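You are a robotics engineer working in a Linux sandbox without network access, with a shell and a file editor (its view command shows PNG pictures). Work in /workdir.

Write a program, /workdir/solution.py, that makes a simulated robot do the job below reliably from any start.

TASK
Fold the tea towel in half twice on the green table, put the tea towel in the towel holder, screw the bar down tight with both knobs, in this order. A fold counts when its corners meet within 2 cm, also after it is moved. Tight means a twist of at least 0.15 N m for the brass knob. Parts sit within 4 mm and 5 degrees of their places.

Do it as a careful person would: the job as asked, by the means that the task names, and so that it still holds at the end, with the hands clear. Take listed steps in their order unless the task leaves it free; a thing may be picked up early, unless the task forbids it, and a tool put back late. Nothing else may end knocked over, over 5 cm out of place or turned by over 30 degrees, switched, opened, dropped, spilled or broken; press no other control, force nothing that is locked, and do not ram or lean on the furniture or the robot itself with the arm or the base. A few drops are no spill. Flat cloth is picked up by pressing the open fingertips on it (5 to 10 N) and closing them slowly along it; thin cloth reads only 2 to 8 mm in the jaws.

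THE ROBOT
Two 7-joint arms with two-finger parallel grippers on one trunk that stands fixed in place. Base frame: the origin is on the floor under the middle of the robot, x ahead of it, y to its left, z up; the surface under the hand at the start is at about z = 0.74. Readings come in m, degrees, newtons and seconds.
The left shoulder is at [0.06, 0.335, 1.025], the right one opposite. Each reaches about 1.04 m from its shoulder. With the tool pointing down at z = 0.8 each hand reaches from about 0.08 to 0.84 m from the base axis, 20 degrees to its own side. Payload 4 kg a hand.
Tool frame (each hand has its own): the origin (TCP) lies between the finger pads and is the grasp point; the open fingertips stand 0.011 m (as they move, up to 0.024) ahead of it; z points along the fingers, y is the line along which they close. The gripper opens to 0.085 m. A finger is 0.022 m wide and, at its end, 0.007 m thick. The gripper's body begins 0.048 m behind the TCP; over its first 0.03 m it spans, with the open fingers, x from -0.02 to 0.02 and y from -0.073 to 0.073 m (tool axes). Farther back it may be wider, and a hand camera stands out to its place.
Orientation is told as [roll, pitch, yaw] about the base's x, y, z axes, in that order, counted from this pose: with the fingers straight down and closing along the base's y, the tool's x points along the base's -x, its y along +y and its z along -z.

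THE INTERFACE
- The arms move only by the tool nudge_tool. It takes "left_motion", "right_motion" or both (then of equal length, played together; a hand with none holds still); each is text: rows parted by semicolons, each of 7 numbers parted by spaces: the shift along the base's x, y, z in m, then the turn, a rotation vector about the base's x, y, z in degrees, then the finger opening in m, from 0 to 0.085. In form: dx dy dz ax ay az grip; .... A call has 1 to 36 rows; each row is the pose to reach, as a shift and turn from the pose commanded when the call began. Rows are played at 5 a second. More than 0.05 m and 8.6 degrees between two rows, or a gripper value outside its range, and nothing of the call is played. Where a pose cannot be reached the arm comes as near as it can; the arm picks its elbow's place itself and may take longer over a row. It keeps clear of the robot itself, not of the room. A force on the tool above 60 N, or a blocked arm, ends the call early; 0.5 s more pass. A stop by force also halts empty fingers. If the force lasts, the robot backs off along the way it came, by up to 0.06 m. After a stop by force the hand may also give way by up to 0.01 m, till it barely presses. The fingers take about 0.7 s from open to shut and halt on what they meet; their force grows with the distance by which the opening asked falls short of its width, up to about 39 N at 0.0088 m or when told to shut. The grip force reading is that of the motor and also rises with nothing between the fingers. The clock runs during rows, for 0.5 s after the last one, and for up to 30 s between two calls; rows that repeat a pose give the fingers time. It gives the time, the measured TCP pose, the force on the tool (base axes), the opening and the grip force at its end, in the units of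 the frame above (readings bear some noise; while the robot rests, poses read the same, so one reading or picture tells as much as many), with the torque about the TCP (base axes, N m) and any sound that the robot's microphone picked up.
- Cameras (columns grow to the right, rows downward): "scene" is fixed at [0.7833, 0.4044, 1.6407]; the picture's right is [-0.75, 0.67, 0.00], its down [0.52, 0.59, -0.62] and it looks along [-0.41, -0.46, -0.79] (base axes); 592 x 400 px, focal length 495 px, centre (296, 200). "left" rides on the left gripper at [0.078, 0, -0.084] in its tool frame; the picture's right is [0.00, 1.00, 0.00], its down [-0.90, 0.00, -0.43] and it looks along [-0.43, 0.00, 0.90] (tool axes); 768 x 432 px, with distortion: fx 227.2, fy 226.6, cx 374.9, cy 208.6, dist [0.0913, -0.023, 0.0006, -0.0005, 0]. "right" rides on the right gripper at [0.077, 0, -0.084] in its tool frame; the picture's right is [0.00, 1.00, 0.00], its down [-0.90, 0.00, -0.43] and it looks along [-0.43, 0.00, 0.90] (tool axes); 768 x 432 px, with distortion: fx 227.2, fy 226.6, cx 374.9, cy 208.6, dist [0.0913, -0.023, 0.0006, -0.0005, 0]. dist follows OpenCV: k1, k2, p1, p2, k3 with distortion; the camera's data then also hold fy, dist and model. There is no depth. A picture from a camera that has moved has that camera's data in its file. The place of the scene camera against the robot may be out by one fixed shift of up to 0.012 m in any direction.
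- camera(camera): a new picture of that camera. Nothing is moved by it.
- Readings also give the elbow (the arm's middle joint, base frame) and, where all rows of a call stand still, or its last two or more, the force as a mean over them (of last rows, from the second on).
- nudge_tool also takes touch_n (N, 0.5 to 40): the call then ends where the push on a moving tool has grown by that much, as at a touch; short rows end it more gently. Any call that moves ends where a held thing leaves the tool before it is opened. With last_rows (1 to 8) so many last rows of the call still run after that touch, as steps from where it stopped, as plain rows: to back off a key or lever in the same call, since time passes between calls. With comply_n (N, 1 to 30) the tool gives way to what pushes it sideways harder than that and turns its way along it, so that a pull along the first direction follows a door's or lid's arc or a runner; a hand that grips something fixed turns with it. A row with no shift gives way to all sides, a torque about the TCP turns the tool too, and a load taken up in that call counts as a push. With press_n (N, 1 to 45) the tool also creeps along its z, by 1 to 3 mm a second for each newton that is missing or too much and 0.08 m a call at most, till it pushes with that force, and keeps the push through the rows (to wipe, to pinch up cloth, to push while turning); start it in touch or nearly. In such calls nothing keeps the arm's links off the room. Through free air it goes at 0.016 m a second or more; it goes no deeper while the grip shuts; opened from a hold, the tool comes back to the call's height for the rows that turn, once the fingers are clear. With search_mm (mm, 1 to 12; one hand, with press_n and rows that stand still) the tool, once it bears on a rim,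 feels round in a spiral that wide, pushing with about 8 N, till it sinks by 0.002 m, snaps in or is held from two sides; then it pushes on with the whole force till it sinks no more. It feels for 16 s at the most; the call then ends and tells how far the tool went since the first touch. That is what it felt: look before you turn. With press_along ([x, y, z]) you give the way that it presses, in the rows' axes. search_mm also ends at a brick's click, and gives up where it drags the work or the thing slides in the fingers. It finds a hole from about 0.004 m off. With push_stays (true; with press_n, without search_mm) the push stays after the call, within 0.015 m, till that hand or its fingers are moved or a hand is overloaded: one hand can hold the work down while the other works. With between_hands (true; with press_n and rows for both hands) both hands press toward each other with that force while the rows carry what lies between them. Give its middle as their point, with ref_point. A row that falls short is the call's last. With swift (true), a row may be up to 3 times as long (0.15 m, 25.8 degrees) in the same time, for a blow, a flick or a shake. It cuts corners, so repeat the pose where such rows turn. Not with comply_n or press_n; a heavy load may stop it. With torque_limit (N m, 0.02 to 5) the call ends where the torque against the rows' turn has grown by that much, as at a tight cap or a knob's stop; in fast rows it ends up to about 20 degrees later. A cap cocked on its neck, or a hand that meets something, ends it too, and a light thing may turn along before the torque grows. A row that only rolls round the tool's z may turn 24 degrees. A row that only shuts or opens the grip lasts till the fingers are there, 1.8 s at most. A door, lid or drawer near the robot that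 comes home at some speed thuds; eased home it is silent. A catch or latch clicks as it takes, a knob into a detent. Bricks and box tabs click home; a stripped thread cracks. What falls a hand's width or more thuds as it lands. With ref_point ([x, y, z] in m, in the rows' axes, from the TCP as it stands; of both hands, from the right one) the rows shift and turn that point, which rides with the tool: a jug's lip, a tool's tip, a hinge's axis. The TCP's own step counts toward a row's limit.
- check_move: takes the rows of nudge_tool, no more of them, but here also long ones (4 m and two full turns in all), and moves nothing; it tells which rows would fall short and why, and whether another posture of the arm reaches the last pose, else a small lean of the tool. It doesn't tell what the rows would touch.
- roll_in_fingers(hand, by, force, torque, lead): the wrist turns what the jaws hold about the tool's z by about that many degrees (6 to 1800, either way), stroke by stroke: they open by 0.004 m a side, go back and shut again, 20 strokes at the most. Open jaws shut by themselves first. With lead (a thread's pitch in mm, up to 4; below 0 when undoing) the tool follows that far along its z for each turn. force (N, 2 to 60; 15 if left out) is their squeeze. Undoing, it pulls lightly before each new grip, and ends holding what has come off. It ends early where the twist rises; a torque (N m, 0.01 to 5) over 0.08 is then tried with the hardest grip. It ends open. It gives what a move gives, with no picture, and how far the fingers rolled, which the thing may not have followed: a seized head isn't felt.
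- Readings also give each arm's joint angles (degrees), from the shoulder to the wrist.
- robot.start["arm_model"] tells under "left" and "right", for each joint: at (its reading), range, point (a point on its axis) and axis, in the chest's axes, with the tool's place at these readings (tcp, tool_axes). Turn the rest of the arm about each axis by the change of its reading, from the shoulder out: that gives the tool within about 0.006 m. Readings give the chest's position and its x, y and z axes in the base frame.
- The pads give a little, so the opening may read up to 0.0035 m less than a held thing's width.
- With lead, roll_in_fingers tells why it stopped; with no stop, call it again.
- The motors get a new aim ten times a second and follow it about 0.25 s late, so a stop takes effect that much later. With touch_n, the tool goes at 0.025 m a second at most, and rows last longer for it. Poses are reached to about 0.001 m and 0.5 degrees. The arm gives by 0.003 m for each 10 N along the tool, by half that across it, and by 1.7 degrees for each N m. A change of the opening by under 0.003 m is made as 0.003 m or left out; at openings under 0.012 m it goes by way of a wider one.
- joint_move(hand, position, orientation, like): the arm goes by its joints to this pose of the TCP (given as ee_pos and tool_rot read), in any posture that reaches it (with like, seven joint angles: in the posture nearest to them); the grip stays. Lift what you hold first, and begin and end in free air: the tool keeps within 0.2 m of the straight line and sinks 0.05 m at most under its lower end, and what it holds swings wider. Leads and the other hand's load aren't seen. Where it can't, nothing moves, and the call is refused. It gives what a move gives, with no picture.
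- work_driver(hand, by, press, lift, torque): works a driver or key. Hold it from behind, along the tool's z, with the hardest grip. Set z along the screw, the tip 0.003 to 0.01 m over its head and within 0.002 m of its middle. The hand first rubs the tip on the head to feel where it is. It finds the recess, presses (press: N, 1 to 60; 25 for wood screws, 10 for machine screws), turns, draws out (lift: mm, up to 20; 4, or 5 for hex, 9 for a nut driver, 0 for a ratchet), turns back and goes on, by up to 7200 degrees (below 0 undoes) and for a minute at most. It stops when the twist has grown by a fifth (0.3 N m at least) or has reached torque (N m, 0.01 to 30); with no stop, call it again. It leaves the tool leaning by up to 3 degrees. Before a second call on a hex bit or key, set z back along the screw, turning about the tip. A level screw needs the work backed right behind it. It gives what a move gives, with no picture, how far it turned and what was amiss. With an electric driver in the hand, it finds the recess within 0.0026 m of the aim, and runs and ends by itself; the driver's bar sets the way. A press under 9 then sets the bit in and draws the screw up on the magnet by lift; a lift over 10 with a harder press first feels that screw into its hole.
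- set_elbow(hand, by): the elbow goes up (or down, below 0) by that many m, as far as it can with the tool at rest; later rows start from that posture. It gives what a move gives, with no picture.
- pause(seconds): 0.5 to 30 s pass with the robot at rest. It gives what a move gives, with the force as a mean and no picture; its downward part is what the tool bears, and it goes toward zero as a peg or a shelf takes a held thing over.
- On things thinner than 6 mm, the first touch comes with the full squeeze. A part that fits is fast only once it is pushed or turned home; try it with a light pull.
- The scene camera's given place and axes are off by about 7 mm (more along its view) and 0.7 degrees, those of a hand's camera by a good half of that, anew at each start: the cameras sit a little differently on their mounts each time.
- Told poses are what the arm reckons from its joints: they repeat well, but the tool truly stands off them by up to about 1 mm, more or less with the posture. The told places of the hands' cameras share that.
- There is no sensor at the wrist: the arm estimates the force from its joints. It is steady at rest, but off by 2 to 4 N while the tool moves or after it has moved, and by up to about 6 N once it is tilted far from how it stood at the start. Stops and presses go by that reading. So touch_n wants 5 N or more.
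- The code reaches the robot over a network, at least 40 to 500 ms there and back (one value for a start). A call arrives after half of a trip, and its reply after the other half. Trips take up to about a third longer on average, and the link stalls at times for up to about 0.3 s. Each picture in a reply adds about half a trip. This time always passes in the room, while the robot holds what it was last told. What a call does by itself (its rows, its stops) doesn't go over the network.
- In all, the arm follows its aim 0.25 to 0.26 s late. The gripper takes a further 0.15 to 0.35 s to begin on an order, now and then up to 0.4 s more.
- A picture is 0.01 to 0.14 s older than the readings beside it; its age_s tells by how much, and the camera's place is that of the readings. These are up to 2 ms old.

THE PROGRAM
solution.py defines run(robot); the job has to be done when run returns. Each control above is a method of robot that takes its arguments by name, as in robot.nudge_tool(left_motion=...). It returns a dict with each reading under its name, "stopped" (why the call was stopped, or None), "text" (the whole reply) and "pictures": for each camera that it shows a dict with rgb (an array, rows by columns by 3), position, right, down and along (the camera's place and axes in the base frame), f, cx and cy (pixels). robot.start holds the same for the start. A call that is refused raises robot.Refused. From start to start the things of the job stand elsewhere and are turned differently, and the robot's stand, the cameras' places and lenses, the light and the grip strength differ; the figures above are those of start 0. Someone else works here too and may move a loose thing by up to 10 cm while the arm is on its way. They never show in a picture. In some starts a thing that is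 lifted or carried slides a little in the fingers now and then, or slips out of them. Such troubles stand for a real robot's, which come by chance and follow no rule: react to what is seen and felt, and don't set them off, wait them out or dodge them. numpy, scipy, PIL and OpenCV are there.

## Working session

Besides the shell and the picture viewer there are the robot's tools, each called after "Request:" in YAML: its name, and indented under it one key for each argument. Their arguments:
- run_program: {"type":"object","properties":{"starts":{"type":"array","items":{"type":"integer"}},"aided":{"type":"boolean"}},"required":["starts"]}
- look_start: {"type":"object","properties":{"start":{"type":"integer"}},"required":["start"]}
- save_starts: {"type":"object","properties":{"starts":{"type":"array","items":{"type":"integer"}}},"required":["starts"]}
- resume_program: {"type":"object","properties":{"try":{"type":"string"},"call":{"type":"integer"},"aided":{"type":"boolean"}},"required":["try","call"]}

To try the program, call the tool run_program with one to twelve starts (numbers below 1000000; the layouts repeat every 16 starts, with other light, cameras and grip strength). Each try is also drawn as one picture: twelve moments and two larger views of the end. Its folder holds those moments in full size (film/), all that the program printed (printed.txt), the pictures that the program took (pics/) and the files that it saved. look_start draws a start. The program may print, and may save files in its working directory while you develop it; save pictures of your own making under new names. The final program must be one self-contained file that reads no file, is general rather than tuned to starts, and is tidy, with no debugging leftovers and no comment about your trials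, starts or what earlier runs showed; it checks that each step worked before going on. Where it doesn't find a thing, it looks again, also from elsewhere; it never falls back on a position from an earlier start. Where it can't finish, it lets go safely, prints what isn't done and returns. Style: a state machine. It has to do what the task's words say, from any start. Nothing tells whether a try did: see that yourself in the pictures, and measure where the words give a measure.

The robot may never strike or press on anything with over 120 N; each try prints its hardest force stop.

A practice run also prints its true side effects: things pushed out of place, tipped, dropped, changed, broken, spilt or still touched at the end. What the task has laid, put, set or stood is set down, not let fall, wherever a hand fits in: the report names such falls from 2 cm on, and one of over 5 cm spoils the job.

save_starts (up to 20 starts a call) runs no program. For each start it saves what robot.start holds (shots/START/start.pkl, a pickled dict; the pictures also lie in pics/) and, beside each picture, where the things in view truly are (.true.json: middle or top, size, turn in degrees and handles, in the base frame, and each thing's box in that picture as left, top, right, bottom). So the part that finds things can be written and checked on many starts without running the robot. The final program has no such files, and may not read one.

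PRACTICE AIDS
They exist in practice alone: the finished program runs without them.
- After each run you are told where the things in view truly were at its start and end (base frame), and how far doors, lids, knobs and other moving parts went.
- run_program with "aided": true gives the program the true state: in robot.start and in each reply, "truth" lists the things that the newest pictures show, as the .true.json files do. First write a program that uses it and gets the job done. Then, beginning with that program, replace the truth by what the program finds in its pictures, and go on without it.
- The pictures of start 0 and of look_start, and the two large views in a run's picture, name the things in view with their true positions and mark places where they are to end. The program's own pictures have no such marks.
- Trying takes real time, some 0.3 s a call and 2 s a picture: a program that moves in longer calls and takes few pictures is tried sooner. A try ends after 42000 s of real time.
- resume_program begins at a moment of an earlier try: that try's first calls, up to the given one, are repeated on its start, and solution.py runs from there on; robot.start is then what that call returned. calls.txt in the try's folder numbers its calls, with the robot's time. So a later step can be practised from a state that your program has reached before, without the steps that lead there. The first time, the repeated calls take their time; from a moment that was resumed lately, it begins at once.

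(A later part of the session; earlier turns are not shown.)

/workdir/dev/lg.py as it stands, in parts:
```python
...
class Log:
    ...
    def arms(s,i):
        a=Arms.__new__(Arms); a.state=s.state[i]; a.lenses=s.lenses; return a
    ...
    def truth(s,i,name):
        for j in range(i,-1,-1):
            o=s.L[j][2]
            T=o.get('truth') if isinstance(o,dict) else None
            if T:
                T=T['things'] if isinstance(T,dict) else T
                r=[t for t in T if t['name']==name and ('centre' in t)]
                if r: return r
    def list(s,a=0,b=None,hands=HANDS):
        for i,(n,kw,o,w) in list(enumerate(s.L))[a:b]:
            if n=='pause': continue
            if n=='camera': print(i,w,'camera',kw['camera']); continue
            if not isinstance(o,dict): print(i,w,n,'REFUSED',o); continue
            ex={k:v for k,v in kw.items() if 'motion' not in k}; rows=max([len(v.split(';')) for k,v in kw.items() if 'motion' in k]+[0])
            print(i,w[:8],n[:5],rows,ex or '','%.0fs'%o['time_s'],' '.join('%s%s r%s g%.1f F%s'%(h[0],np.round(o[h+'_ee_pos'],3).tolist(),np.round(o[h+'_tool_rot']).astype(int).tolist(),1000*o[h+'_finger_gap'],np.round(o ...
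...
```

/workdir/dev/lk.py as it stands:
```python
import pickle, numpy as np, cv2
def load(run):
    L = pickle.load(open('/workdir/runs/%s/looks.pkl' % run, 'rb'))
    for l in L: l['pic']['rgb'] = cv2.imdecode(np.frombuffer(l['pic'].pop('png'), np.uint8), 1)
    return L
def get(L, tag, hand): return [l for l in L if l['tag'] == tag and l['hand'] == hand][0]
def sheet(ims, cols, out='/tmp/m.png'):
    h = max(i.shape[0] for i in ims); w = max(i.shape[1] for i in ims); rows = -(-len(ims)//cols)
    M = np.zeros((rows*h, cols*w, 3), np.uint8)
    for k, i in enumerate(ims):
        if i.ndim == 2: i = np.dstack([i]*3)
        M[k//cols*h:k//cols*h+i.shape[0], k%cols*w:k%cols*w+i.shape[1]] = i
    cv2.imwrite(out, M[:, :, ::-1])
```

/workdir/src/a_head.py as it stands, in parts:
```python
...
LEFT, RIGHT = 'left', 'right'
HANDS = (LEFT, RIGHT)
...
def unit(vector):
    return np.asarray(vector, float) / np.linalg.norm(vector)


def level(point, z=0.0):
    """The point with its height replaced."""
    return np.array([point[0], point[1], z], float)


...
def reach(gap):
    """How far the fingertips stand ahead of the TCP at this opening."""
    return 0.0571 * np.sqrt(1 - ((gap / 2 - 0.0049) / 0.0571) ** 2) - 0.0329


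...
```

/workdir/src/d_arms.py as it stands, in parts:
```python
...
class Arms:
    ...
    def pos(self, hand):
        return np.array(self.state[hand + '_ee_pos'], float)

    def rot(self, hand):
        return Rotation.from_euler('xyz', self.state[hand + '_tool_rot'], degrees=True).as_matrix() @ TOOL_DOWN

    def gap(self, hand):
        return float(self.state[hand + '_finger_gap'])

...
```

```bash
cd /workdir; cat src/b_vis.py
```

```text
# ---------------------------------------------------------------- pictures

def hand_hulls(pos, rot, gap):
    """Corner points of convex pieces that together cover a hand."""
    def piece(*slices):
        return pos + np.array([[x, y, z] for xs, ys, z in slices for x in xs for y in ys]) @ rot.T

    tip, half = reach(gap), gap / 2
    pieces = [piece(((-0.04, 0.04), (-0.05, 0.05), -0.06), ((-0.05, 0.05), (-0.05, 0.05), -0.3))]
    for s in (-1, 1):
        heel = ((-0.018, 0.018), (s * (half - 0.004), s * (half + 0.024)), tip - 0.04)
        pieces.append(piece(((-0.014, 0.014), (s * (half - 0.003), s * (half + 0.011)), tip + 0.003), heel))
        pieces.append(piece(heel, ((-0.024, 0.024), (s * 0.005, s * 0.075), -0.075)))
    return pieces


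class Lens:
    """What is learnt about a hand camera: the error of its mount, and the table's colour in it."""
    SPREAD = np.array([0.003, 0.003, 0.007, 0.005, 0.005, 0.005])

    def __init__(self):
        self.error = np.zeros(6)        # shift and turn
        self.table = None


class View:
    """A picture as redness, blueness and lightness, each counted from the table's."""

    def __init__(self, picture, lens, hulls):
        self.lens, self.hulls = lens, hulls
        self.told_place = np.array(picture['position'], float)
        self.told_axes = Rotation.from_matrix([picture['right'], picture['down'], picture['along']]).as_matrix()
        self.matrix = np.array([[picture['f'], 0, picture['cx']], [0, picture['fy'], picture['cy']], [0, 0, 1]])
        self.dist = np.array(picture['dist'], float)
        logs = np.log(cv2.GaussianBlur(picture['rgb'].astype(np.float32), (0, 0), 0.6) + 4)
        colour = np.dstack([logs[..., 0] - logs[..., 1], logs[..., 2] - logs[..., 1], logs[..., 1]])
        if lens.table is None:
            lit = colour[:len(colour) // 2].reshape(-1, 3)
            lit = lit[lit[:, 2] > np.percentile(lit[:, 2], 80) - 0.7]
            lens.table = np.median(lit[lit[:, 0] < np.percentile(lit[:, 0], 4) + 0.07], axis=0)
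        self.colour = colour - lens.table

    @property
    def place(self):
        return self.told_place + self.lens.error[:3] @ self.told_axes

    @property
    def axes(self):
        return Rotation.from_rotvec(self.lens.error[3:]).as_matrix() @ self.told_axes

    def pixels(self, points):
        """Where points show in the picture; far outside it for those that do not."""
        local = ((points - self.place) @ self.axes.T).astype(np.float32)
        depth = np.maximum(local[..., 2], 1e-3)
        x, y = local[..., 0] / depth, local[..., 1] / depth
        k1, k2, p1, p2, _ = self.dist
        r2 = x * x + y * y
        radial = 1 + r2 * (k1 + r2 * k2)
        u = (x * radial + 2 * p1 * x * y + p2 * (r2 + 2 * x * x)) * self.matrix[0, 0] + self.matrix[0, 2]
        v = (y * radial + 2 * p2 * x * y + p1 * (r2 + 2 * y * y)) * self.matrix[1, 1] + self.matrix[1, 2]
        return np.where(r2 < 2.6, u, -100).astype(np.float32), v.astype(np.float32)

    def undistorted(self, pixels):
        return cv2.undistortPoints(np.reshape(pixels, (-1, 1, 2)), self.matrix, self.dist).reshape(-1, 2)

    def on_plane(self, undistorted, z):
        """Where these rays meet a level plane."""
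        rays = np.column_stack([undistorted, np.ones(len(undistorted))]) @ self.axes
        return self.place + rays * ((z - self.place[2]) / rays[:, 2:])

    def red_checks(self):
        """Rays through the middles of the towel's whole dark red checks."""
        red, blue, light = np.moveaxis(self.colour, 2, 0)
        dark_red = (red > 0.52) & (blue > -0.45 * red) & (light + red > -0.9)
        cloth = dark_red | ((red > 0.07) & (blue > -0.1) & (light > -0.7))
        labels, _ = ndimage.label(dark_red)
        found = []
        for number, (rows, columns) in enumerate(ndimage.find_objects(labels), 1):
            box = np.s_[rows.start - 3:rows.stop + 3, columns.start - 3:columns.stop + 3]
            blob = labels[box] == number
            whole = blob.shape == (rows.stop - rows.start + 6, columns.stop - columns.start + 6)
            if whole and 12 <= blob.sum() <= 900 and cloth[box].mean() > 0.97:
                depth = 1 - np.exp(-red[box])
                weight = np.clip(depth - (0.3 + np.percentile(depth[blob], 80)) / 2 + 0.06, 0, 0.12)
                row, column = ndimage.center_of_mass(weight)
                found.append([columns.start - 3 + column, rows.start - 3 + row])
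        return self.undistorted(np.array(found)) if found else np.zeros((0, 2))


def calibrate(views):
    """Fit the error of a camera's mount so that all its views put the red checks in the same places.

    Returns whether they now agree."""
    rays = [view.red_checks() for view in views]

    def checks(errors):
        views[0].lens.error = errors * Lens.SPREAD
        return [view.on_plane(ray, TABLE + 0.001)[:, :2] for view, ray in zip(views, rays)]

    def misfit(errors, pairs):
        spots = checks(errors)
        return np.concatenate([np.einsum('nij,nj->ni', weight, spots[i][a] - spots[j][b]).ravel()
                               for i, j, a, b, weight in pairs] + [1.5 * errors])

    errors = np.zeros(6)
    for gate, noise in ((0.018, 0.003), (0.007, 0.0008), (0.005, 0.0003)):
        spots, pairs = checks(errors), []
        for i, j in zip(*np.triu_indices(len(views), 1)):
            gaps, nearest = cKDTree(spots[j]).query(spots[i])
            mine = np.flatnonzero(gaps < gate)
            if len(mine) > 3:
                # A wrinkle's height moves a check along the parallax only, so that way counts less.
                slant = [(spots[i][mine] - v.place[:2]) / (v.place[2] - TABLE) for v in (views[i], views[j])]
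                size = np.linalg.norm(slant[0] - slant[1], axis=1, keepdims=True) + 1e-9
                way = (slant[0] - slant[1]) / size
                weight = np.stack([way / np.hypot(noise, 0.0008 * size), way[:, ::-1] * [1, -1] / noise], 1)
                pairs.append((i, j, mine, nearest[mine], weight))
        if len(pairs) < len(views) - 1:
            checks(0 * errors)
            return False
        fit = least_squares(misfit, errors, args=(pairs,), loss='cauchy', max_nfev=12)
        errors = fit.x
    checks(errors)
    return np.percentile(np.abs(fit.fun[1:-len(errors):2]), 70) * noise < 0.0008


class Map:
    """Views laid together on a level plane; rows run along `forward`, columns along `across`."""

    def __init__(self, views, centre, half, forward=AHEAD, across=None, step=0.001):
        self.step = step
        self.frame = np.array([forward, left_of(forward) if across is None else across])
        self.origin = centre - np.asarray(half) @ self.frame
        shape = np.round(2 * np.asarray(half) / step).astype(int) + 1
        grid = self.place(np.moveaxis(np.indices(shape), 0, 2))
        colour = np.zeros((*shape, 3), np.float32)
        slant = np.full(shape, np.inf)
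        for view in views:
            u, v = view.pixels(grid)
            rows, columns = view.colour.shape[:2]
            shown = (u > 1) & (u < columns - 2) & (v > 1) & (v < rows - 2) & ~self.hidden(view, shape)
            own = np.hypot(grid[..., 0] - view.place[0], grid[..., 1] - view.place[1]) + 0.3 * view.place[2]
            better = shown & (own < slant)
            colour[better] = cv2.remap(view.colour, u, v, cv2.INTER_LINEAR)[better]
            slant[better] = own[better]
        self.seen = np.isfinite(slant)
        self.red, self.blue, self.light = np.moveaxis(colour, 2, 0)

    def place(self, cells):
        return self.origin + (np.asarray(cells, float) * self.step) @ self.frame

    def cells(self, points):
        return (points - self.origin) @ self.frame.T / self.step

    def fill(self, mask, points):
        corners = np.clip(self.cells(points)[:, ::-1], -20000, 20000).astype(np.int32)
        cv2.fillConvexPoly(mask, cv2.convexHull(corners), 1)

    def hidden(self, view, shape):
        """The part of the plane that the hands hide from this view."""
        mask, eye = np.zeros(shape, np.uint8), view.place
        for hull in view.hulls:
            drop = np.maximum(eye[2] - hull[:, 2:], 0.01)
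            self.fill(mask, eye + (hull - eye) * (eye[2] - self.origin[2]) / drop)
        return mask > 0

    def morph(self, mask, operation, radius):
        return morph(mask, operation, radius / self.step)

    def within(self, mask, radius):
        return cv2.distanceTransform((~mask).astype(np.uint8), cv2.DIST_L2, 5) * self.step < radius

    def mean_near(self, values, mask, radius):
        """The values' mean over the masked cells around each cell."""
        size = (2 * int(radius / self.step) + 1,) * 2
        weight = cv2.blur(mask.astype(np.float32), size)
        return cv2.blur(np.where(mask, values, 0).astype(np.float32), size) / np.maximum(weight, 1e-6)

    def green(self):
        return self.seen & (self.red < 0.08) & (self.blue > -0.3) & (self.light > -1.6)

    def light_wood(self):
        return self.seen & (self.red > 0.18) & (self.blue < -0.14) & (self.blue > -0.95)

    def brass(self):
        return self.seen & (self.red > 0.15) & (self.blue < -0.62) & (self.light > -1.6)

    def whites(self):
        """The towel's white squares: pale patches near dark red checks."""
        dark_red = self.seen & (self.red > 0.55) & (self.blue > -0.3 * self.red) & (self.light + self.red > -1.0)
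        pale = self.seen & (self.red > 0.08) & (self.red < 0.26) & (self.blue > -0.11) & (self.light > -0.75)
        return self.morph(pale, cv2.MORPH_OPEN, 0.003) & self.within(self.morph(dark_red, cv2.MORPH_OPEN, 0.002), 0.045)

    def brownness(self, white):
        """How much yellower and darker each cell is than towel cloth of its redness would be."""
        tint = self.blue - self.mean_near(self.blue, white, 0.03)
        shade = self.light + self.red - self.mean_near(self.light + self.red, white, 0.03) + 0.45 * (self.red - 0.15)
        return -tint - 0.15 * np.minimum(shade, 0) - 0.25 * np.maximum(self.red - 0.4, 0)

    def cloth(self, leeway):
        """The towel: its white squares and the stripes around them."""
        white = self.whites()
        core = self.morph(white, cv2.MORPH_CLOSE, 0.012)
        striped = self.seen & self.within(core, 0.026) & (self.red > 0.08) & (self.brownness(white) < leeway)
        mask = self.morph(core | striped, cv2.MORPH_CLOSE, 0.002)
        return ndimage.binary_fill_holes(self.morph(mask, cv2.MORPH_OPEN, 0.002))

    def foreign(self):
        """What is neither table nor towel."""
        white = self.whites()
        other = ~self.within(white, 0.026) | (self.brownness(white) > 0.09)
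        return self.morph(self.seen & (self.red > 0.22) & other, cv2.MORPH_OPEN, 0.004)


# ---------------------------------------------------------------- the towel

class Outline:
    """The rim of the towel as far as the views show it."""

    def __init__(self, views, centre, half, in_tray=False):
        plan = Map(views, centre, half)
        labels, _ = ndimage.label(plan.cloth(0.19 if in_tray else 0.075))
        sizes = np.bincount(labels.ravel(), minlength=2)[1:]
        if sizes.max() * plan.step ** 2 < 0.004:
            raise Trouble('the towel is not in view')
        self.views, self.plan, self.mask = views, plan, labels == 1 + sizes.argmax()
        rim = self.mask & ~ndimage.binary_erosion(self.mask)
        clear = ndimage.binary_erosion(plan.seen, iterations=4)
        self.points, self.clear = plan.place(np.argwhere(rim)), clear[rim]

    def profile(self, near, outward, start, end):
        """The outermost rim points in strips along an edge, as (along, outward) from a point."""
        along, out = (self.points - near) @ left_of(outward), (self.points - near) @ outward
        found = []
        for low in np.arange(min(start, end), max(start, end), 0.003):
            strip = np.flatnonzero((along >= low) & (along < low + 0.003) & (np.abs(out) < 0.05))
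            if len(strip) and self.clear[strip[out[strip].argmax()]]:
                outer = strip[out[strip] > out[strip].max() - 0.002]
                found.append([along[outer].mean(), out[outer].mean()])
        if len(found) < max(4, abs(end - start) / 0.003 / 3):
            raise Trouble('an edge of the towel is hidden')
        return np.array(found)

    def edge(self, near, outward, start=-0.012, end=0.012):
        """The point of an edge that lies outward or inward of a point, and the edge's outward direction."""
        along, out = self.profile(near, outward, start, end).T
        slope = theilslopes(out, along)[0]
        return near + outward * np.median(out - slope * along), unit(outward - slope * left_of(outward))

    def corner(self, one, other):
        """The corner between the edges that face these two ways."""
        best = (self.points @ (one + other)).argmax()
        if not self.clear[best]:
            raise Trouble('a corner of the towel is hidden')
        rough, normals, offsets = self.points[best], [UP], [self.points[best][2]]
        for outward, beside in ((one, other), (other, one)):
            inward = -np.sign(beside @ left_of(outward))
            point, normal = self.edge(rough, outward, 0.005 * inward, 0.055 * inward)
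            normals.append(normal)
            offsets.append(normal @ point)
        return np.linalg.solve(normals, offsets)

    def forward(self):
        """The direction of those edges that run most nearly away from the robot."""
        angle = cv2.minAreaRect((1000 * self.points[:, :2]).astype(np.float32))[2]
        return turn(UP, (angle + 45) % 90 - 45) @ AHEAD


class Towel:
    """The outer corners of the towel as it lies, flat or folded."""

    def __init__(self, outline):
        self.outline = outline
        forward = outline.forward()
        self.near = {hand: outline.corner(-forward, SIDE[hand] * left_of(forward)) for hand in HANDS}
        self.far = {hand: outline.corner(forward, SIDE[hand] * left_of(forward)) for hand in HANDS}
        along = sum(self.far[hand] - self.near[hand] for hand in HANDS) / 2
        self.forward, self.length = unit(along), np.linalg.norm(along)
        self.left = left_of(self.forward)
        self.width = sum(ends[LEFT] - ends[RIGHT] for ends in (self.near, self.far)) @ self.left / 2
        self.corners = np.array([self.near[RIGHT], self.far[RIGHT], self.far[LEFT], self.near[LEFT]])
        self.centre = self.corners.mean(axis=0)

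    def clearance(self, point):
        """How far a point lies outside the towel."""
        rim = (1000 * self.corners[:, :2]).astype(np.float32)
        return -cv2.pointPolygonTest(rim, (1000 * point[0], 1000 * point[1]), True) / 1000


PATCH = 0.046               # the side of the piece of pattern by which a corner is known


def stripes(views, corner, lengthwise, crosswise, start, end):
    """The redness of the cloth from a corner inward."""
    middle, half = (start + end) / 2, (end - start) / 2
    plan = Map(views, corner + middle * (lengthwise + crosswise), (half, half), lengthwise, crosswise)
    return np.clip(plan.red, 0.12, 0.6)


def top_corner(views, patch, outer, lengthwise, crosswise):
    """Where the top layer's own corner lies, by the pattern seen at that corner of the flat towel."""
    start, peaks = -0.008, []
    for angle in range(-15, 16, 3):
        axes = turn(UP, angle) @ lengthwise, turn(UP, angle) @ crosswise
        score = cv2.matchTemplate(stripes(views, outer, *axes, start, 0.1), patch, cv2.TM_CCOEFF_NORMED)
        for cell in np.argwhere((score == ndimage.maximum_filter(score, 15)) & (score > 0.4)):
            peaks.append((score[tuple(cell)], outer + (start - 0.002 + 0.001 * cell) @ np.array(axes)))
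    if not peaks:
        raise Trouble('the top corner of the towel cannot be made out')
    # The pattern repeats, so of the good matches the outermost is the corner.
    good = [peak for peak in peaks if peak[0] > 0.8 * max(score for score, _ in peaks)]
    outermost = min(good, key=lambda peak: (peak[1] - outer) @ (lengthwise + crosswise))[1]
    return max((peak for peak in good if distance(peak[1], outermost) < 0.015), key=lambda peak: peak[0])[1]
```

```bash
cd /workdir; cat src/c_parts.py dev/wrap.py dev/x1.py dev/lg.py dev/pr.sh; ls runs
```

```text
# ---------------------------------------------------------------- the rigid parts

class Part:
    """Where a long part lies: its middle and the direction of its length."""

    def __init__(self, near_end, far_end):
        self.centre = (near_end + far_end) / 2
        self.forward = unit(level(far_end - near_end))
        self.left = left_of(self.forward)
        self.span = distance(near_end, far_end)

    def at(self, forward=0.0, left=0.0, z=TABLE):
        return level(self.centre + forward * self.forward + left * self.left, z)

    def local(self, point):
        return np.array([self.forward, self.left]) @ (point - self.centre)


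def blobs(plan, mask, smallest, largest):
    """The middles and cells of the mask's roundish pieces whose width lies in a range."""
    labels, _ = ndimage.label(mask)
    for number, box in enumerate(ndimage.find_objects(labels), 1):
        cells = np.argwhere(labels[box] == number) + [box[0].start, box[1].start]
        if smallest < 2 * plan.step * np.sqrt(len(cells) / np.pi) < largest:
            narrow, long = np.linalg.eigvalsh(np.cov(cells.T))
            if long < 4 * narrow:
                yield plan.place(cells.mean(axis=0)), cells


def holes(plan):
    """Black spots of the size of the bar's holes, in brown wood."""
    light = plan.light + plan.red
    around = cv2.morphologyEx(np.where(plan.seen, light, -3), cv2.MORPH_CLOSE, disc(0.006 / plan.step))
    darker = np.where(plan.seen, around - light, 0)
    black = darker > np.maximum(0.35, 0.5 * ndimage.maximum_filter(darker, int(0.008 / plan.step)))
    brown = plan.mean_near(plan.red > 0.2, plan.seen & (darker < 0.2), 0.007)
    return [spot for spot, cells in blobs(plan, black, 0.004, 0.011) if brown[tuple(cells.T)].mean() > 0.75]


def crossing(eye, spot, other_eye, other_spot):
    """The point that two cameras see in these directions, or None if the rays miss each other."""
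    ray, other_ray = unit(spot - eye), unit(other_spot - other_eye)
    (far, other_far), *_ = np.linalg.lstsq(np.column_stack([ray, -other_ray]), other_eye - eye, rcond=None)
    point, other_point = eye + far * ray, other_eye + other_far * other_ray
    return (point + other_point) / 2 if np.linalg.norm(point - other_point) < 0.003 else None


def find_bar(views, centre, half):
    """The bar, by two holes that show in two views and the dark wood between them, or None."""
    sights = [[(view.place, spot) for spot in holes(Map([view], level(centre, TABLE + 0.03), half))] for view in views]
    points = [crossing(*sight, *other) for sight in sights[0] for others in sights[1:] for other in others]
    points = sorted((p for p in points if p is not None and 0.006 < p[2] - TABLE < 0.09), key=lambda p: p[0])
    best = 0.7, None
    for near, far in combinations(points, 2):
        misfit = abs(np.linalg.norm(far - near) - STUD_SPAN)
        if misfit < 0.008:
            plan = Map(views[:2], (near + far) / 2, (STUD_SPAN / 2 - 0.015, 0.003), unit(far - near), left_of(unit(far - near)))
            wooden = plan.seen & (plan.red > 0.2) & (plan.blue > -0.62) & (plan.blue < 0.03)
            share = wooden.sum() / max(plan.seen.sum(), plan.seen.size / 3) - 10 * misfit
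            if share > best[0]:
                best = share, (near, far)
    return best[1]


def holes_near(view, expected):
    """The directions in which the holes nearest to these points show, or None."""
    spots = holes(Map([view], np.mean(expected, axis=0), (0.22, 0.22)))
    rays = []
    for point in expected:
        seen = [view.place + (spot - view.place) * (point - view.place)[2] / (spot - view.place)[2] for spot in spots]
        nearest = min(seen, key=lambda spot: distance(spot, point), default=None)
        if nearest is None or distance(nearest, point) > 0.045:
            return None
        rays.append(nearest)
    return np.array(rays)


def find_knobs(views, centre, half, base=TABLE):
    """The middles of the brass knobs that stand on a level."""
    plan = Map(views, level(centre, base + KNOB_HEIGHT / 2), half)
    brass = ndimage.binary_fill_holes(plan.morph(plan.brass(), cv2.MORPH_CLOSE, 0.001))
    clear = ndimage.binary_erosion(plan.seen, iterations=2)
    return [spot for spot, cells in blobs(plan, plan.morph(brass, cv2.MORPH_OPEN, 0.005), 0.019, 0.038)
            if clear[tuple(cells.T)].all()]


def find_holder(views, centre, half):
    """The holder, as the oblong of its size with light wood along the rim and table around it, or None."""
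    step, best = 0.002, (0.3, None)
    inside = np.ones((int(HOLDER_LENGTH / step), int(HOLDER_WIDTH / step)), np.uint8)
    depth = ndimage.distance_transform_edt(np.pad(inside, 6))
    rim, ring = (depth > 0) & (depth < 7), depth == 0
    template = (rim / rim.sum() - ring / ring.sum()).astype(np.float32)
    plan = Map(views, level(centre, TABLE + 0.7 * END_WALL), half, step=step)
    contrast = (plan.light_wood().astype(np.float32) - plan.green()) / 2
    middle = (np.array(contrast.shape) - 1) / 2
    for angle in np.arange(-30, 30.1, 1.5):
        warp = cv2.getRotationMatrix2D(tuple(middle[::-1]), -angle, 1)
        turned = cv2.warpAffine(contrast, warp, contrast.shape[::-1])
        _, score, _, corner = cv2.minMaxLoc(cv2.matchTemplate(turned, template, cv2.TM_CCORR))
        if score > best[0]:
            cell = np.array(corner) + (np.array(template.shape[::-1]) - 1) / 2
            spot = plan.place((cv2.invertAffineTransform(warp) @ [*cell, 1])[::-1])
            reach_out = turn(UP, angle) @ AHEAD * STUD_SPAN / 2
            best = score, Part(spot - reach_out, spot + reach_out)
    return best[1]


def find_stud(view, near, base):
    """The steel stud that stands on wood near a point, seen from above, or None."""
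    plan = Map([view], level(near, (base + TABLE + STUD_TOP) / 2), (0.024, 0.024), step=0.00025)
    wood = plan.seen & (plan.red > 0.24)
    if wood.mean() < 0.1:
        return None
    woodiness = np.clip((plan.red - 0.12) / (np.median(plan.red[wood]) - 0.12), 0, 0.9)
    radius = plan.step * np.hypot(*np.mgrid[-22:23, -22:23])
    spot, ring = radius < 0.0026, (radius > 0.0036) & (radius < 0.0054)
    score = cv2.filter2D(woodiness, -1, ring / ring.sum() - spot / spot.sum())
    score *= plan.mean_near(plan.red, plan.seen, 0.0012) > 0.05
    score *= ndimage.binary_erosion(plan.seen, iterations=22)
    if score.max() < 0.35:
        return None
    labels, _ = ndimage.label(score > 0.7 * score.max())
    return plan.place(ndimage.center_of_mass(labels == labels.flat[score.argmax()]))



# ================= development wrapper (not part of the final program)
import pickle, time, traceback, itertools
STATES = 'survey check_towel clear_way fold_once fold_twice stow check_stowed lay_bar set_knob tighten_knob'.split()
class Stop(BaseException): pass
def variant(robot):
    T = {(0.4372,0.1425,1.0709):0,(0.5267,0.1335,0.9947):1,(0.5184,0.1629,1.0357):2,(0.5128,0.1804,1.0087):3,(0.5354,0.092,1.008):4,(0.4545,0.0672,1.0749):5,(0.5368,0.0847,0.9867):6,(0.4517,0.0847,1.043):7,(0.4483,0.1018,1.0784):8,(0.44,0.1324,1.0466):9,(0.5344,0.0993,1.003):10,(0.5162,0.1693,1.0172):11,(0.4449,0.1135,1.0445):12,(0.4484,0.1034,1.0747):13,(0.4525,0.0786,1.0308):14}
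    return T[min(T, key=lambda k: np.linalg.norm(np.array(k)-robot.start['left_ee_pos']))]
class Proxy:
    def __init__(s, robot):
        s.r, s.Refused, s.start, s.log, s.truth, s.where, s.last = robot, robot.Refused, robot.start, [], {}, '', robot.start
        s.keep('start', {}, robot.start)
    def keep(s, name, kw, out):
        o = {k: v for k, v in out.items() if k not in ('pictures', 'arm_model')}
        o['pictures'] = {c: {**{k: v for k, v in p.items() if k != 'rgb'}, 'png': cv2.imencode('.png', p['rgb'], [cv2.IMWRITE_PNG_COMPRESSION, 1])[1].tobytes()} for c, p in (out.get('pictures') or {}).items() if c != 'scene'}
        s.log.append((name, kw, o, s.where))
        if 'time_s' in out: s.last = out
        T = out.get('truth')
        if T:
            T = T['things'] if isinstance(T, dict) else T
            for n in {t['name'] for t in T}: s.truth[n] = [t for t in T if t['name'] == n]
        for ln in out['text'].split('\n'):
            if not (ln.startswith(('left_', 'right_', 'time_s', 'chest')) or 'joints allow' in ln or name in ('start', 'camera', 'pause') or 'changed by as much' in ln):
                print('   NOTE', len(s.log) - 1, ln[:170])
    def __getattr__(s, name):
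        def call(**kw):
            try: out = getattr(s.r, name)(**kw)
            except s.Refused as e:
                s.log.append((name, kw, str(e), s.where)); raise
            s.keep(name, kw, out); return out
        return call
    def cloth(s, tag):
        if 'tea towel' in s.truth:
            t = s.truth['tea towel'][0]; c = np.array(t['own_corners'])
            print('   TRUE', tag, 'c1', c[1].tolist(), 'rel', (1000 * (c[[2, 3, 0]] - c[1])).round().astype(int).tolist(),
                  'max', round(1000 * max(np.linalg.norm(a - b) for a, b in itertools.combinations(c, 2))), 'top', t['top_z'])
    def parts(s):
        print('   PARTS', [(n[:8], t['centre'], t.get('yaw'), t.get('tilt')) for n in s.truth for t in s.truth[n] if 'centre' in t and ('towel holder' in n or 'bar' in n or 'knob' in n)])
def run(robot):
    P = Proxy(robot); t0 = time.time(); v = variant(robot)
    stop_at = setup(v, P)
    def wrap(f):
        def g(self):
            P.where = f.__name__
            print('>>', f.__name__, 'call', len(P.log) - 1, 't=%.0f real=%.0f' % (P.last['time_s'], time.time() - t0))
            if f.__name__ == stop_at: raise Stop
            try: return f(self)
            finally:
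                if f.__name__ in ('fold_once', 'fold_twice', 'stow', 'check_stowed', 'check_towel'): P.cloth(f.__name__)
                if f.__name__ in ('survey', 'check_stowed', 'lay_bar', 'set_knob', 'tighten_knob'): P.parts()
        g.__name__ = f.__name__; return g
    for n in STATES: setattr(Job, n, wrap(getattr(Job, n)))
    take = Pinch.take
    def take2(self, arms, edges, *a):
        try: take(self, arms, edges, *a)
        finally: print('   PINCH', {h: (edges[h][:2].round(4).tolist(), round(1000 * arms.gap(h), 1)) for h in edges})
    Pinch.take = take2
    for n in ('find_holder', 'find_bar', 'find_end', 'bar_in_hand', 'take_bar', 'feel_top', 'bar_is_on', 'find_loose_knobs', 'lift_edge'):
        def w(f):
            def g(self, *a):
                r = f(self, *a); np.set_printoptions(precision=4, suppress=True)
                print('   SAW', f.__name__, (r.centre, round(heading(r.forward), 2), round(r.span, 4)) if isinstance(r, Part) else r); return r
            return g
        setattr(Job, n, w(getattr(Job, n)))
    try: main(P)
    except Stop: pass
    except Exception: print(traceback.format_exc())
    finally: pickle.dump(P.log, open('log.pkl', 'wb'))
    P.cloth('END'); print('END t=%.0f real=%.0f' % (P.last['time_s'], time.time() - t0))
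    print('.' * 10 + ' ' * 2500)
def main(P): Job(P).run()
def setup(v, P): return None
def main(P):
    job = Job(P)
    if variant(P) % 3 == 2:      # rigid parts only
        def skip(self):
            self.steps_done = 3; return self.lay_bar
        Job.clear_way = skip
    Job.MOST_TROUBLES = 3
    job.run()
def setup(v, P):
    global STOW_SHARE, STOW_YAW
    print('variant', v)
    if v % 3 == 1: STOW_SHARE, STOW_YAW = 0.52, 0.0
    return 'lay_bar' if v % 3 != 2 else None
import sys, pickle; sys.path.insert(0,'/workdir/dev')
from lk import sheet
for f in ('a_head','b_vis','c_parts','d_arms','e_cloth','f_job'): exec(open('/workdir/src/%s.py'%f).read())
np.set_printoptions(precision=4,suppress=True,linewidth=200)
class Log:
    def __init__(s,run):
        s.L=pickle.load(open('/workdir/runs/%s/log.pkl'%run,'rb')); s.lenses={h:Lens() for h in HANDS}
        s.state=[]; st=None
        for n,kw,o,w in s.L:
            if isinstance(o,dict) and 'left_ee_pos' in o: st=o
            s.state.append(st)
        s.cams=[i for i,l in enumerate(s.L) if l[0]=='camera']
    def arms(s,i):
        a=Arms.__new__(Arms); a.state=s.state[i]; a.lenses=s.lenses; return a
    def pic(s,i,h=None):
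        h=h or s.L[i][1]['camera']; p=dict(s.L[i][2]['pictures'][h]); p['rgb']=cv2.imdecode(np.frombuffer(p['png'],np.uint8),1); return p
    def view(s,i,h=None):
        h=h or s.L[i][1]['camera']; return s.arms(i).view(h,s.pic(i,h))
    def cal(s):
        for h in HANDS:
            c=[i for i in s.cams if s.L[i][3]=='survey' and s.L[i][1]['camera']==h]
            vs=[s.view(0,h)]+[s.view(i) for i in c]
            if not calibrate(vs): print('cal?',h,calibrate(vs[1:]))
        return s
    def truth(s,i,name):
        for j in range(i,-1,-1):
            o=s.L[j][2]
            T=o.get('truth') if isinstance(o,dict) else None
            if T:
                T=T['things'] if isinstance(T,dict) else T
                r=[t for t in T if t['name']==name and ('centre' in t)]
                if r: return r
    def list(s,a=0,b=None,hands=HANDS):
        for i,(n,kw,o,w) in list(enumerate(s.L))[a:b]:
            if n=='pause': continue
            if n=='camera': print(i,w,'camera',kw['camera']); continue
            if not isinstance(o,dict): print(i,w,n,'REFUSED',o); continue
            ex={k:v for k,v in kw.items() if 'motion' not in k}; rows=max([len(v.split(';')) for k,v in kw.items() if 'motion' in k]+[0])
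            print(i,w[:8],n[:5],rows,ex or '','%.0fs'%o['time_s'],' '.join('%s%s r%s g%.1f F%s'%(h[0],np.round(o[h+'_ee_pos'],3).tolist(),np.round(o[h+'_tool_rot']).astype(int).tolist(),1000*o[h+'_finger_gap'],np.round(o[h+'_ft_force']).astype(int).tolist()) for h in hands if h+'_motion' in kw or n!='nudge_tool').replace(', ',','),(o['stopped'] or '')[:60])
def show(plan, mask=None, pts=(), k=1):
    G=np.exp(plan.light)*130; im=np.dstack([G*np.exp(plan.red-.1),G,G*np.exp(plan.blue-.05)])*plan.seen[...,None]
    im=np.clip(im,0,255).astype(np.uint8)
    if mask is not None: im[mask&~ndimage.binary_erosion(mask)]=(0,0,255)
    im=cv2.resize(im,None,fx=k,fy=k,interpolation=cv2.INTER_NEAREST)
    for i,p in enumerate(pts):
        c=(plan.cells(np.array(p))+.5)*k; cv2.drawMarker(im,(int(c[1]),int(c[0])),[(255,255,0),(0,255,255),(255,0,255),(0,255,0)][i%4],0,7)
    return im[::-1,::-1]
#!/bin/bash
# pr.sh run starts...
r=$1; shift
for s in "$@"; do echo "== $s"; grep -v 'PARTS\|SAW lift_edge\|SAW find_end\|SAW find_holder\|^>> clear_way\|^>> check\|^>> survey\|^>> fold\|^>> stow\|^variant\|TRUE END\|TRUE check_towel\|^\.\.\.\|After step 1 the [a-z]* corners are . mm' /workdir/runs/${r}_start$s/printed.txt | sed 's/np.float64//g; s/, /,/g' | cut -c1-160 ; done
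002_start0
003_start2
004_start1
004_start4
004_start7
004_start9
005_start1
005_start3
005_start4
005_start6
005_start7
005_start9
006_start0
006_start2
006_start4
006_start6
006_start7
006_start9
007_start0
007_start1
007_start10
007_start11
007_start12
007_start2
007_start4
007_start5
007_start6
007_start7
007_start8
007_start9
008_start0
008_start1
008_start10
008_start11
008_start12
008_start2
008_start4
008_start5
008_start6
008_start7
008_start8
008_start9
009_start0
009_start1
009_start10
009_start11
009_start12
009_start2
009_start4
009_start5
009_start6
009_start7
009_start8
009_start9
010_start0
010_start1
010_start10
010_start11
010_start12
010_start2
010_start4
010_start5
010_start6
010_start7
010_start8
010_start9
011_start0
011_start2
011_start4
011_start7
012_start0
012_start1
012_start10
012_start11
012_start2
012_start3
012_start4
012_start5
012_start6
012_start7
012_start8
012_start9
013_start0
013_start1
013_start10
013_start11
013_start2
013_start3
013_start4
013_start5
013_start6
013_start7
013_start8
013_start9
014_start0
014_start1
014_start10
014_start11
014_start2
014_start3
014_start4
014_start5
014_start6
014_start7
014_start8
014_start9
015_start0
015_start1
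015_start10
015_start11
015_start2
015_start3
015_start4
015_start5
015_start6
015_start7
015_start8
015_start9
016_start1
017_start0
017_start1
017_start10
017_start11
017_start2
017_start3
017_start4
017_start5
017_start6
017_start7
017_start8
017_start9
018_start3
019_start0
019_start1
019_start10
019_start11
019_start2
019_start3
019_start4
019_start5
019_start6
019_start7
019_start8
019_start9
```

```bash
cd /workdir; cat > dev/p1.py <<'E'
exec(open('/workdir/dev/lg.py').read())
import glob
for run in sys.argv[1:]:
  for d in sorted(glob.glob('/workdir/runs/%s_start*'%run)):
    try: g=Log(d.split('/')[-1])
    except Exception as e: continue
    idx=[i for i,l in enumerate(g.L) if l[3]=='fold_twice' and l[0]=='nudge_tool' and 'press_n' in l[1]]
    if not idx: continue
    i=idx[0]
    for h in HANDS:
        out=[]
        for j in (i-2,i-1,i,i+1):
            a=g.arms(j); o=g.state[j]; R=a.rot(h); gp=a.gap(h)
            tips=[a.pos(h)+R[:,2]*reach(gp)+s*R[:,1]*w for s,w in ((1,gp/2),(-1,gp/2+.007),(-1,gp/2),(1,gp/2+.007))]
            inn,outr=(tips[0],tips[1]) if tips[0][1]>tips[1][1] else (tips[2],tips[3])
            out.append('in%.1f out%.1f Fy%.0f Fz%.1f Tx%.2f'%(1000*(inn[2]-.74),1000*(outr[2]-.74),o[h+'_ft_force'][1],o[h+'_ft_force'][2],o[h+'_wrist_torque'][0]))
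        if h==LEFT: print(d[-11:],h[0],' | '.join(out[1:]),'gap %.1f'%(1000*gp))
E
python3 dev/p1.py 017 019; python3 - <<'E'
exec(open('/workdir/dev/lg.py').read())
g=Log('019_start0'); idx=[i for i,l in enumerate(g.L) if l[3]=='fold_twice']; g.list(idx[0],idx[-1]+1)
E
```

```text
/017_start0 l in5.3 out2.4 Fy-2 Fz0.8 Tx0.36 | in2.7 out0.1 Fy-1 Fz8.2 Tx0.11 | in1.8 out0.1 Fy-3 Fz6.0 Tx0.31 gap 7.7
/017_start1 l in5.6 out2.6 Fy-1 Fz0.2 Tx0.26 | in2.6 out-0.1 Fy-1 Fz7.9 Tx0.15 | in1.8 out0.1 Fy-4 Fz8.2 Tx0.41 gap 7.6
017_start10 l in5.4 out2.6 Fy-2 Fz-0.4 Tx0.16 | in2.2 out-0.2 Fy-1 Fz8.3 Tx0.03 | in1.9 out0.8 Fy-2 Fz6.4 Tx0.05 gap 2.6
/017_start3 l in6.1 out3.4 Fy1 Fz2.3 Tx-0.27 | in2.7 out0.3 Fy2 Fz8.3 Tx-0.50 | in1.8 out-0.1 Fy1 Fz7.8 Tx-0.27 gap 7.9
/017_start4 l in5.7 out2.8 Fy-1 Fz-0.2 Tx0.11 | in2.3 out-0.3 Fy2 Fz8.8 Tx-0.22 | in1.7 out0.3 Fy-1 Fz5.6 Tx0.21 gap 5.3
/017_start6 l in5.8 out3.0 Fy1 Fz0.0 Tx-0.27 | in2.1 out-0.4 Fy-0 Fz8.0 Tx0.05 | in1.6 out-0.0 Fy-1 Fz5.9 Tx0.14 gap 6.5
/017_start7 l in4.8 out2.0 Fy-0 Fz0.9 Tx-0.07 | in2.9 out0.4 Fy1 Fz8.2 Tx-0.33 | in2.0 out0.6 Fy-3 Fz5.1 Tx0.28 gap 5.3
/017_start9 l in4.9 out1.9 Fy1 Fz0.5 Tx-0.20 | in2.2 out-0.5 Fy1 Fz7.9 Tx-0.23 | in1.3 out-0.4 Fy-1 Fz6.7 Tx0.00 gap 7.3
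/019_start0 l in6.1 out3.2 Fy-2 Fz0.8 Tx0.55 | in2.7 out0.0 Fy-0 Fz7.7 Tx0.13 | in3.8 out2.6 Fy-1 Fz8.3 Tx0.54 gap 2.4
/019_start1 l in5.3 out2.5 Fy-1 Fz0.4 Tx0.21 | in2.6 out-0.1 Fy-0 Fz7.7 Tx0.18 | in2.5 out1.2 Fy-2 Fz5.9 Tx0.21 gap 2.8
019_start10 l in6.4 out3.5 Fy0 Fz0.4 Tx-0.14 | in2.6 out-0.1 Fy-0 Fz7.9 Tx-0.02 | in2.1 out1.0 Fy-0 Fz7.0 Tx0.04 gap 2.3
/019_start3 l in6.2 out3.3 Fy1 Fz1.6 Tx-0.17 | in2.7 out0.2 Fy2 Fz8.3 Tx-0.20 | in2.1 out0.2 Fy-1 Fz7.0 Tx-0.08 gap 8.3
/019_start4 l in6.2 out3.3 Fy1 Fz-0.4 Tx-0.11 | in2.8 out0.1 Fy2 Fz8.9 Tx-0.10 | in1.9 out0.8 Fy-1 Fz7.8 Tx0.24 gap 2.0
/019_start6 l in5.7 out2.6 Fy1 Fz0.7 Tx0.06 | in2.7 out-0.2 Fy2 Fz8.0 Tx0.10 | in1.9 out0.6 Fy1 Fz8.1 Tx-0.13 gap 3.6
/019_start7 l in5.8 out2.9 Fy-0 Fz0.9 Tx-0.05 | in3.2 out0.6 Fy0 Fz8.3 Tx-0.09 | in2.4 out1.0 Fy-3 Fz6.2 Tx0.08 gap 4.3
/019_start9 l in6.0 out3.2 Fy1 Fz-0.1 Tx-0.15 | in2.5 out-0.3 Fy2 Fz7.5 Tx-0.13 | in1.9 out0.8 Fy-0 Fz6.7 Tx-0.20 gap 2.3
63 fold_twi joint 0 {'hand': 'right', 'position': [0.4895, -0.1423, 0.9509], 'orientation': [-0.2019937773253306, 0.0959088703673473, 178.93365940436806], 'like': [24.163924895078416, 35, 0, 80, 0, 65, -25.229921896074657]} 146s l[0.539,0.256,0.861] r[0,0,179] g85.1 F[1,-2,0] r[0.489,-0.142,0.951] r[0,0,179] g85.1 F[1,-1,1] 
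64 fold_twi nudge 5  148s l[0.56,0.163,0.863] r[0,0,179] g85.1 F[0,0,1] r[0.389,-0.032,0.824] r[0,0,179] g85.1 F[1,1,1] 
65 fold_twi nudge 5  150s l[0.555,-0.037,0.824] r[0,0,179] g85.1 F[-1,-1,1] r[0.389,-0.032,0.824] r[0,0,179] g85.1 F[1,0,1] 
67 fold_twice camera left
69 fold_twice camera right
70 fold_twi nudge 2  155s l[0.594,-0.035,0.787] r[-3,0,179] g48.3 F[0,-1,2] r[0.431,-0.032,0.786] r[-3,0,179] g54.4 F[0,-1,0] 
71 fold_twi nudge 5 {'touch_n': 9} 157s l[0.594,-0.035,0.766] r[-3,0,179] g48.3 F[1,-2,1] r[0.432,-0.032,0.764] r[-2,0,179] g54.4 F[1,-1,1] 
72 fold_twi nudge 7 {'press_n': 8} 159s l[0.594,-0.035,0.762] r[-3,0,179] g48.8 F[0,0,8] r[0.432,-0.032,0.761] r[-2,0,179] g54.7 F[0,-2,8] 
73 fold_twi nudge 31  170s l[0.596,-0.015,0.768] r[-7,0,179] g2.4 F[0,-1,8] r[0.433,-0.01,0.765] r[-7,0,179] g8.0 F[1,-3,3] 
74 fold_twi nudge 13  174s l[0.595,0.012,0.888] r[0,-1,179] g2.4 F[0,-2,1] r[0.433,0.019,0.886] r[0,0,179] g8.0 F[1,-2,0] 
76 fold_twice camera left
78 fold_twice camera right
79 fold_twi nudge 12  180s l[0.605,0.149,0.774] r[22,0,179] g2.4 F[-1,-2,1] r[0.442,0.144,0.774] r[22,0,179] g7.7 F[1,0,0] 
80 fold_twi nudge 14  184s l[0.605,0.14,0.886] r[0,0,179] g34.4 F[-1,-2,0] r[0.442,0.135,0.884] r[0,0,179] g34.4 F[1,-1,0] 
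```

```bash
cd /workdir; head -c 1500 runs/019_start0/calls.txt; ls runs/019_start0 runs/019_start0/film | head -40; sed -n 75,100p runs/019_start0/calls.txt | cut -c1-150
```

```text
1 9.7 s joint_move
2 18.5 s joint_move
3 21.4 s nudge_tool
4 22.6 s pause
5 22.8 s camera
6 24.2 s pause
7 24.4 s camera
8 29.5 s joint_move
9 35.6 s joint_move
10 36.4 s nudge_tool
11 37.6 s pause
12 37.8 s camera
13 38.2 s camera
14 40.8 s nudge_tool
15 41.9 s pause
16 42.1 s camera
17 43.8 s pause
18 44.0 s camera
19 51.3 s joint_move
20 52.7 s nudge_tool
21 54.4 s nudge_tool
22 55.6 s pause
23 55.8 s camera
24 57.5 s nudge_tool
25 58.7 s pause
26 58.9 s camera
27 64.8 s joint_move
28 66.6 s nudge_tool
29 67.9 s pause
30 68.0 s camera
31 69.4 s pause
32 69.6 s camera
33 70.7 s nudge_tool
34 72.4 s nudge_tool
35 74.5 s nudge_tool
36 91.2 s nudge_tool
37 95.2 s nudge_tool
38 96.4 s pause
39 96.5 s camera
40 98.0 s pause
41 98.2 s camera
42 102.4 s nudge_tool
43 106.1 s nudge_tool
44 107.9 s nudge_tool
45 109.0 s pause
46 109.2 s camera
47 109.6 s camera
48 116.1 s joint_move
49 117.4 s nudge_tool
50 118.6 s pause
51 118.8 s camera
52 124.7 s joint_move
53 126.0 s nudge_tool
54 127.1 s pause
55 127.3 s camera
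56 133.7 s joint_move
57 135.7 s nudge_tool
58 136.9 s pause
59 137.1 s camera
60 139.4 s nudge_tool
61 140.6 s pause
62 140.8 s camera
63 146.5 s joint_move
64 148.3 s nudge_tool
65 150.0 s nudge_tool
66 151.2 s pause
67 151.4 s camera
68 152.8 s pause
69 153.0 s camera
70 154.8 s nudge_tool
71 156.6 s nudge_tool
72 158.7 s nudge_tool
73 170.4 s nudge_tool
74 173.8 s nudge_tool
75 175.0 s pause
76 175.2 s camera
77 176.6 s pause
78 176.8 s camera
79 180.1 s nudge_tool
8runs/019_start0:
calls.txt
film
film.png
log.pkl
pics
printed.txt
solution.py

runs/019_start0/film:
00_0s.png
01_24s.png
02_41s.png
03_65s.png
04_96s.png
05_116s.png
06_148s.png
07_180s.png
08_217s.png
09_262s.png
10_312s.png
11_347s.png
75 175.0 s pause
76 175.2 s camera
77 176.6 s pause
78 176.8 s camera
79 180.1 s nudge_tool
80 183.8 s nudge_tool
81 185.2 s nudge_tool
82 190.6 s joint_move
83 195.7 s joint_move
84 197.4 s nudge_tool
85 198.6 s pause
86 198.8 s camera
87 199.2 s camera
88 205.4 s joint_move
89 206.7 s nudge_tool
90 207.9 s pause
91 208.1 s camera
92 210.5 s nudge_tool
93 212.2 s nudge_tool
94 213.4 s pause
95 213.5 s camera
96 215.7 s nudge_tool
97 216.9 s pause
98 217.1 s camera
99 220.2 s nudge_tool
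100 221.4 s pause
```

```bash
cd /workdir; cat > dev/mkcases.py <<'E'
# cases for resumed experiments: state at the last pause before the fold-2 pinch
exec(open('/workdir/dev/lg.py').read())
import glob,re,ast
out={}
for d in sorted(glob.glob('/workdir/runs/01[79]_start*')):
    try: g=Log(d.split('/')[-1])
    except Exception: continue
    idx=[i for i,l in enumerate(g.L) if l[3]=='fold_twice' and l[0]=='nudge_tool' and 'press_n' in l[1]]
    if not idx: continue
    i=idx[0]-4; assert g.L[i][0]=='pause'
    pin=[l for l in open(d+'/printed.txt') if 'PINCH' in l][1]
    e=ast.literal_eval(pin.split('PINCH')[1].strip().replace('np.float64',''))
    a=g.arms(i); fw=unit(level(a.rot(LEFT)[:,0]))
    c=np.array(g.truth(i+1,'tea towel')[0]['own_corners']) if g.truth(i+1,'tea towel') else None
    out[d.split('/')[-1]]=dict(call=i,key=a.pos(LEFT).tolist(),left=e['left'][0],right=e['right'][0],fw=fw.round(5).tolist())
    print(d,i,e,fw)
open('/workdir/dev/cases.py','w').write('CASES = %r\n'%out)
E
python3 dev/mkcases.py; python3 - <<'E'
exec(open('/workdir/dev/lg.py').read())
g=Log('019_start0'); print(g.L[67][2]['truth'] if 'truth' in g.L[67][2] else None)
E
```

```text
/workdir/runs/017_start0 78 {'left': ([0.5964, -0.0495], 7.7), 'right': ([0.4325, -0.0524], 6.7)} [ 1.     -0.0035  0.    ]
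/workdir/runs/017_start1 49 {'left': ([0.6009, -0.0508], 7.6), 'right': ([0.4377, -0.052], 6.8)} [0.9998 0.0209 0.    ]
/workdir/runs/017_start10 78 {'left': ([0.5941, -0.0526], 2.6), 'right': ([0.43, -0.051], 5.6)} [ 0.9999 -0.0105  0.    ]
/workdir/runs/017_start3 76 {'left': ([0.6032, -0.0471], 7.9), 'right': ([0.4397, -0.0522], 6.3)} [0.9997 0.0262 0.    ]
/workdir/runs/017_start4 49 {'left': ([0.594, -0.053], 5.3), 'right': ([0.432, -0.0493], 7.1)} [ 0.9999 -0.0105  0.    ]
/workdir/runs/017_start6 64 {'left': ([0.5955, -0.0488], 6.5), 'right': ([0.431, -0.0507], 3.1)} [1.     0.0017 0.    ]
/workdir/runs/017_start7 82 {'left': ([0.5897, -0.0521], 5.3), 'right': ([0.4267, -0.049], 6.8)} [1.     0.0017 0.    ]
/workdir/runs/017_start9 49 {'left': ([0.603, -0.044], 7.3), 'right': ([0.445, -0.0537], 7.5)} [0.999  0.0436 0.    ]
/workdir/runs/019_start0 68 {'left': ([0.594, -0.05], 2.4), 'right': ([0.4314, -0.0501], 8.0)} [ 0.9998 -0.0192  0.    ]
/workdir/runs/019_start1 51 {'left': ([0.5915, -0.0524], 2.8), 'right': ([0.4272, -0.0501], 8.0)} [ 1.     -0.0052  0.    ]
/workdir/runs/019_start10 68 {'left': ([0.6145, -0.0472], 2.3), 'right': ([0.4464, -0.053], 7.3)} [0.9999 0.014  0.    ]
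/workdir/runs/019_start3 60 {'left': ([0.5989, -0.0462], 8.3), 'right': ([0.4342, -0.0501], 7.3)} [0.9999 0.0122 0.    ]
/workdir/runs/019_start4 51 {'left': ([0.5982, -0.0499], 2.0), 'right': ([0.4325, -0.0484], 7.7)} [ 0.9999 -0.014   0.    ]
/workdir/runs/019_start6 60 {'left': ([0.5974, -0.048], 3.6), 'right': ([0.4296, -0.0476], 8.4)} [ 0.9998 -0.0175  0.    ]
/workdir/runs/019_start7 68 {'left': ([0.5927, -0.0493], 4.3), 'right': ([0.4294, -0.0472], 7.7)} [1.     0.0017 0.    ]
/workdir/runs/019_start9 51 {'left': ([0.6008, -0.0461], 2.3), 'right': ([0.4368, -0.0493], 7.3)} [0.9999 0.0105 0.    ]
[{'name': 'tea towel', 'centre': [0.523, 0.109, 0.742], 'corners': [[0.413, 0.268, 0.741], [0.412, -0.049, 0.748], [0.623, -0.05, 0.741], [0.63, 0.265, 0.743]], 'top_z': 0.759, 'own_corners': [[0.623, -0.05, 0.741], [0.629, 0.264, 0.741], [0.63, 0.265, 0.743], [0.623, -0.041, 0.757]], 'lies_open': 0.51}, {'name': 'green table', 'top': [0.675, 0.29, 0.74], 'size': [1.37, 0.69], 'yaw': 90.0}, {'name': 'towel holder', 'top': [0.515, -0.265, 0.748], 'size': [0.27, 0.206], 'yaw': -180.0}, {'name': 'holder bar', 'centre': [0.5, -0.097, 0.748], 'size': [0.306, 0.022, 0.016], 'yaw': -179.0, 'tilt': 0, 'foot_top_z': [0.74, 0.756]}, {'name': 'brass knob', 'centre': [0.718, -0.122, 0.749], 'size': [0.024, 0.023, 0.018], 'yaw': 95.0, 'tilt': 0, 'foot_top_z': [0.74, 0.758]}, {'name': 'brass knob', 'centre': [0.749, -0.182, 0.749], 'size': [0.024, 0.023, 0.018], 'yaw': 97.0, 'tilt': 0, 'foot_top_z': [0.74, 0.758]}, {'name': 'towel holder', 'centre': [0.515, -0.265, 0.772], 'size': [0.298, 0.218, 0.065], 'yaw': -180.0, 'tilt': 0, 'foot_top_z': [0.74, 0.805]}]
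```

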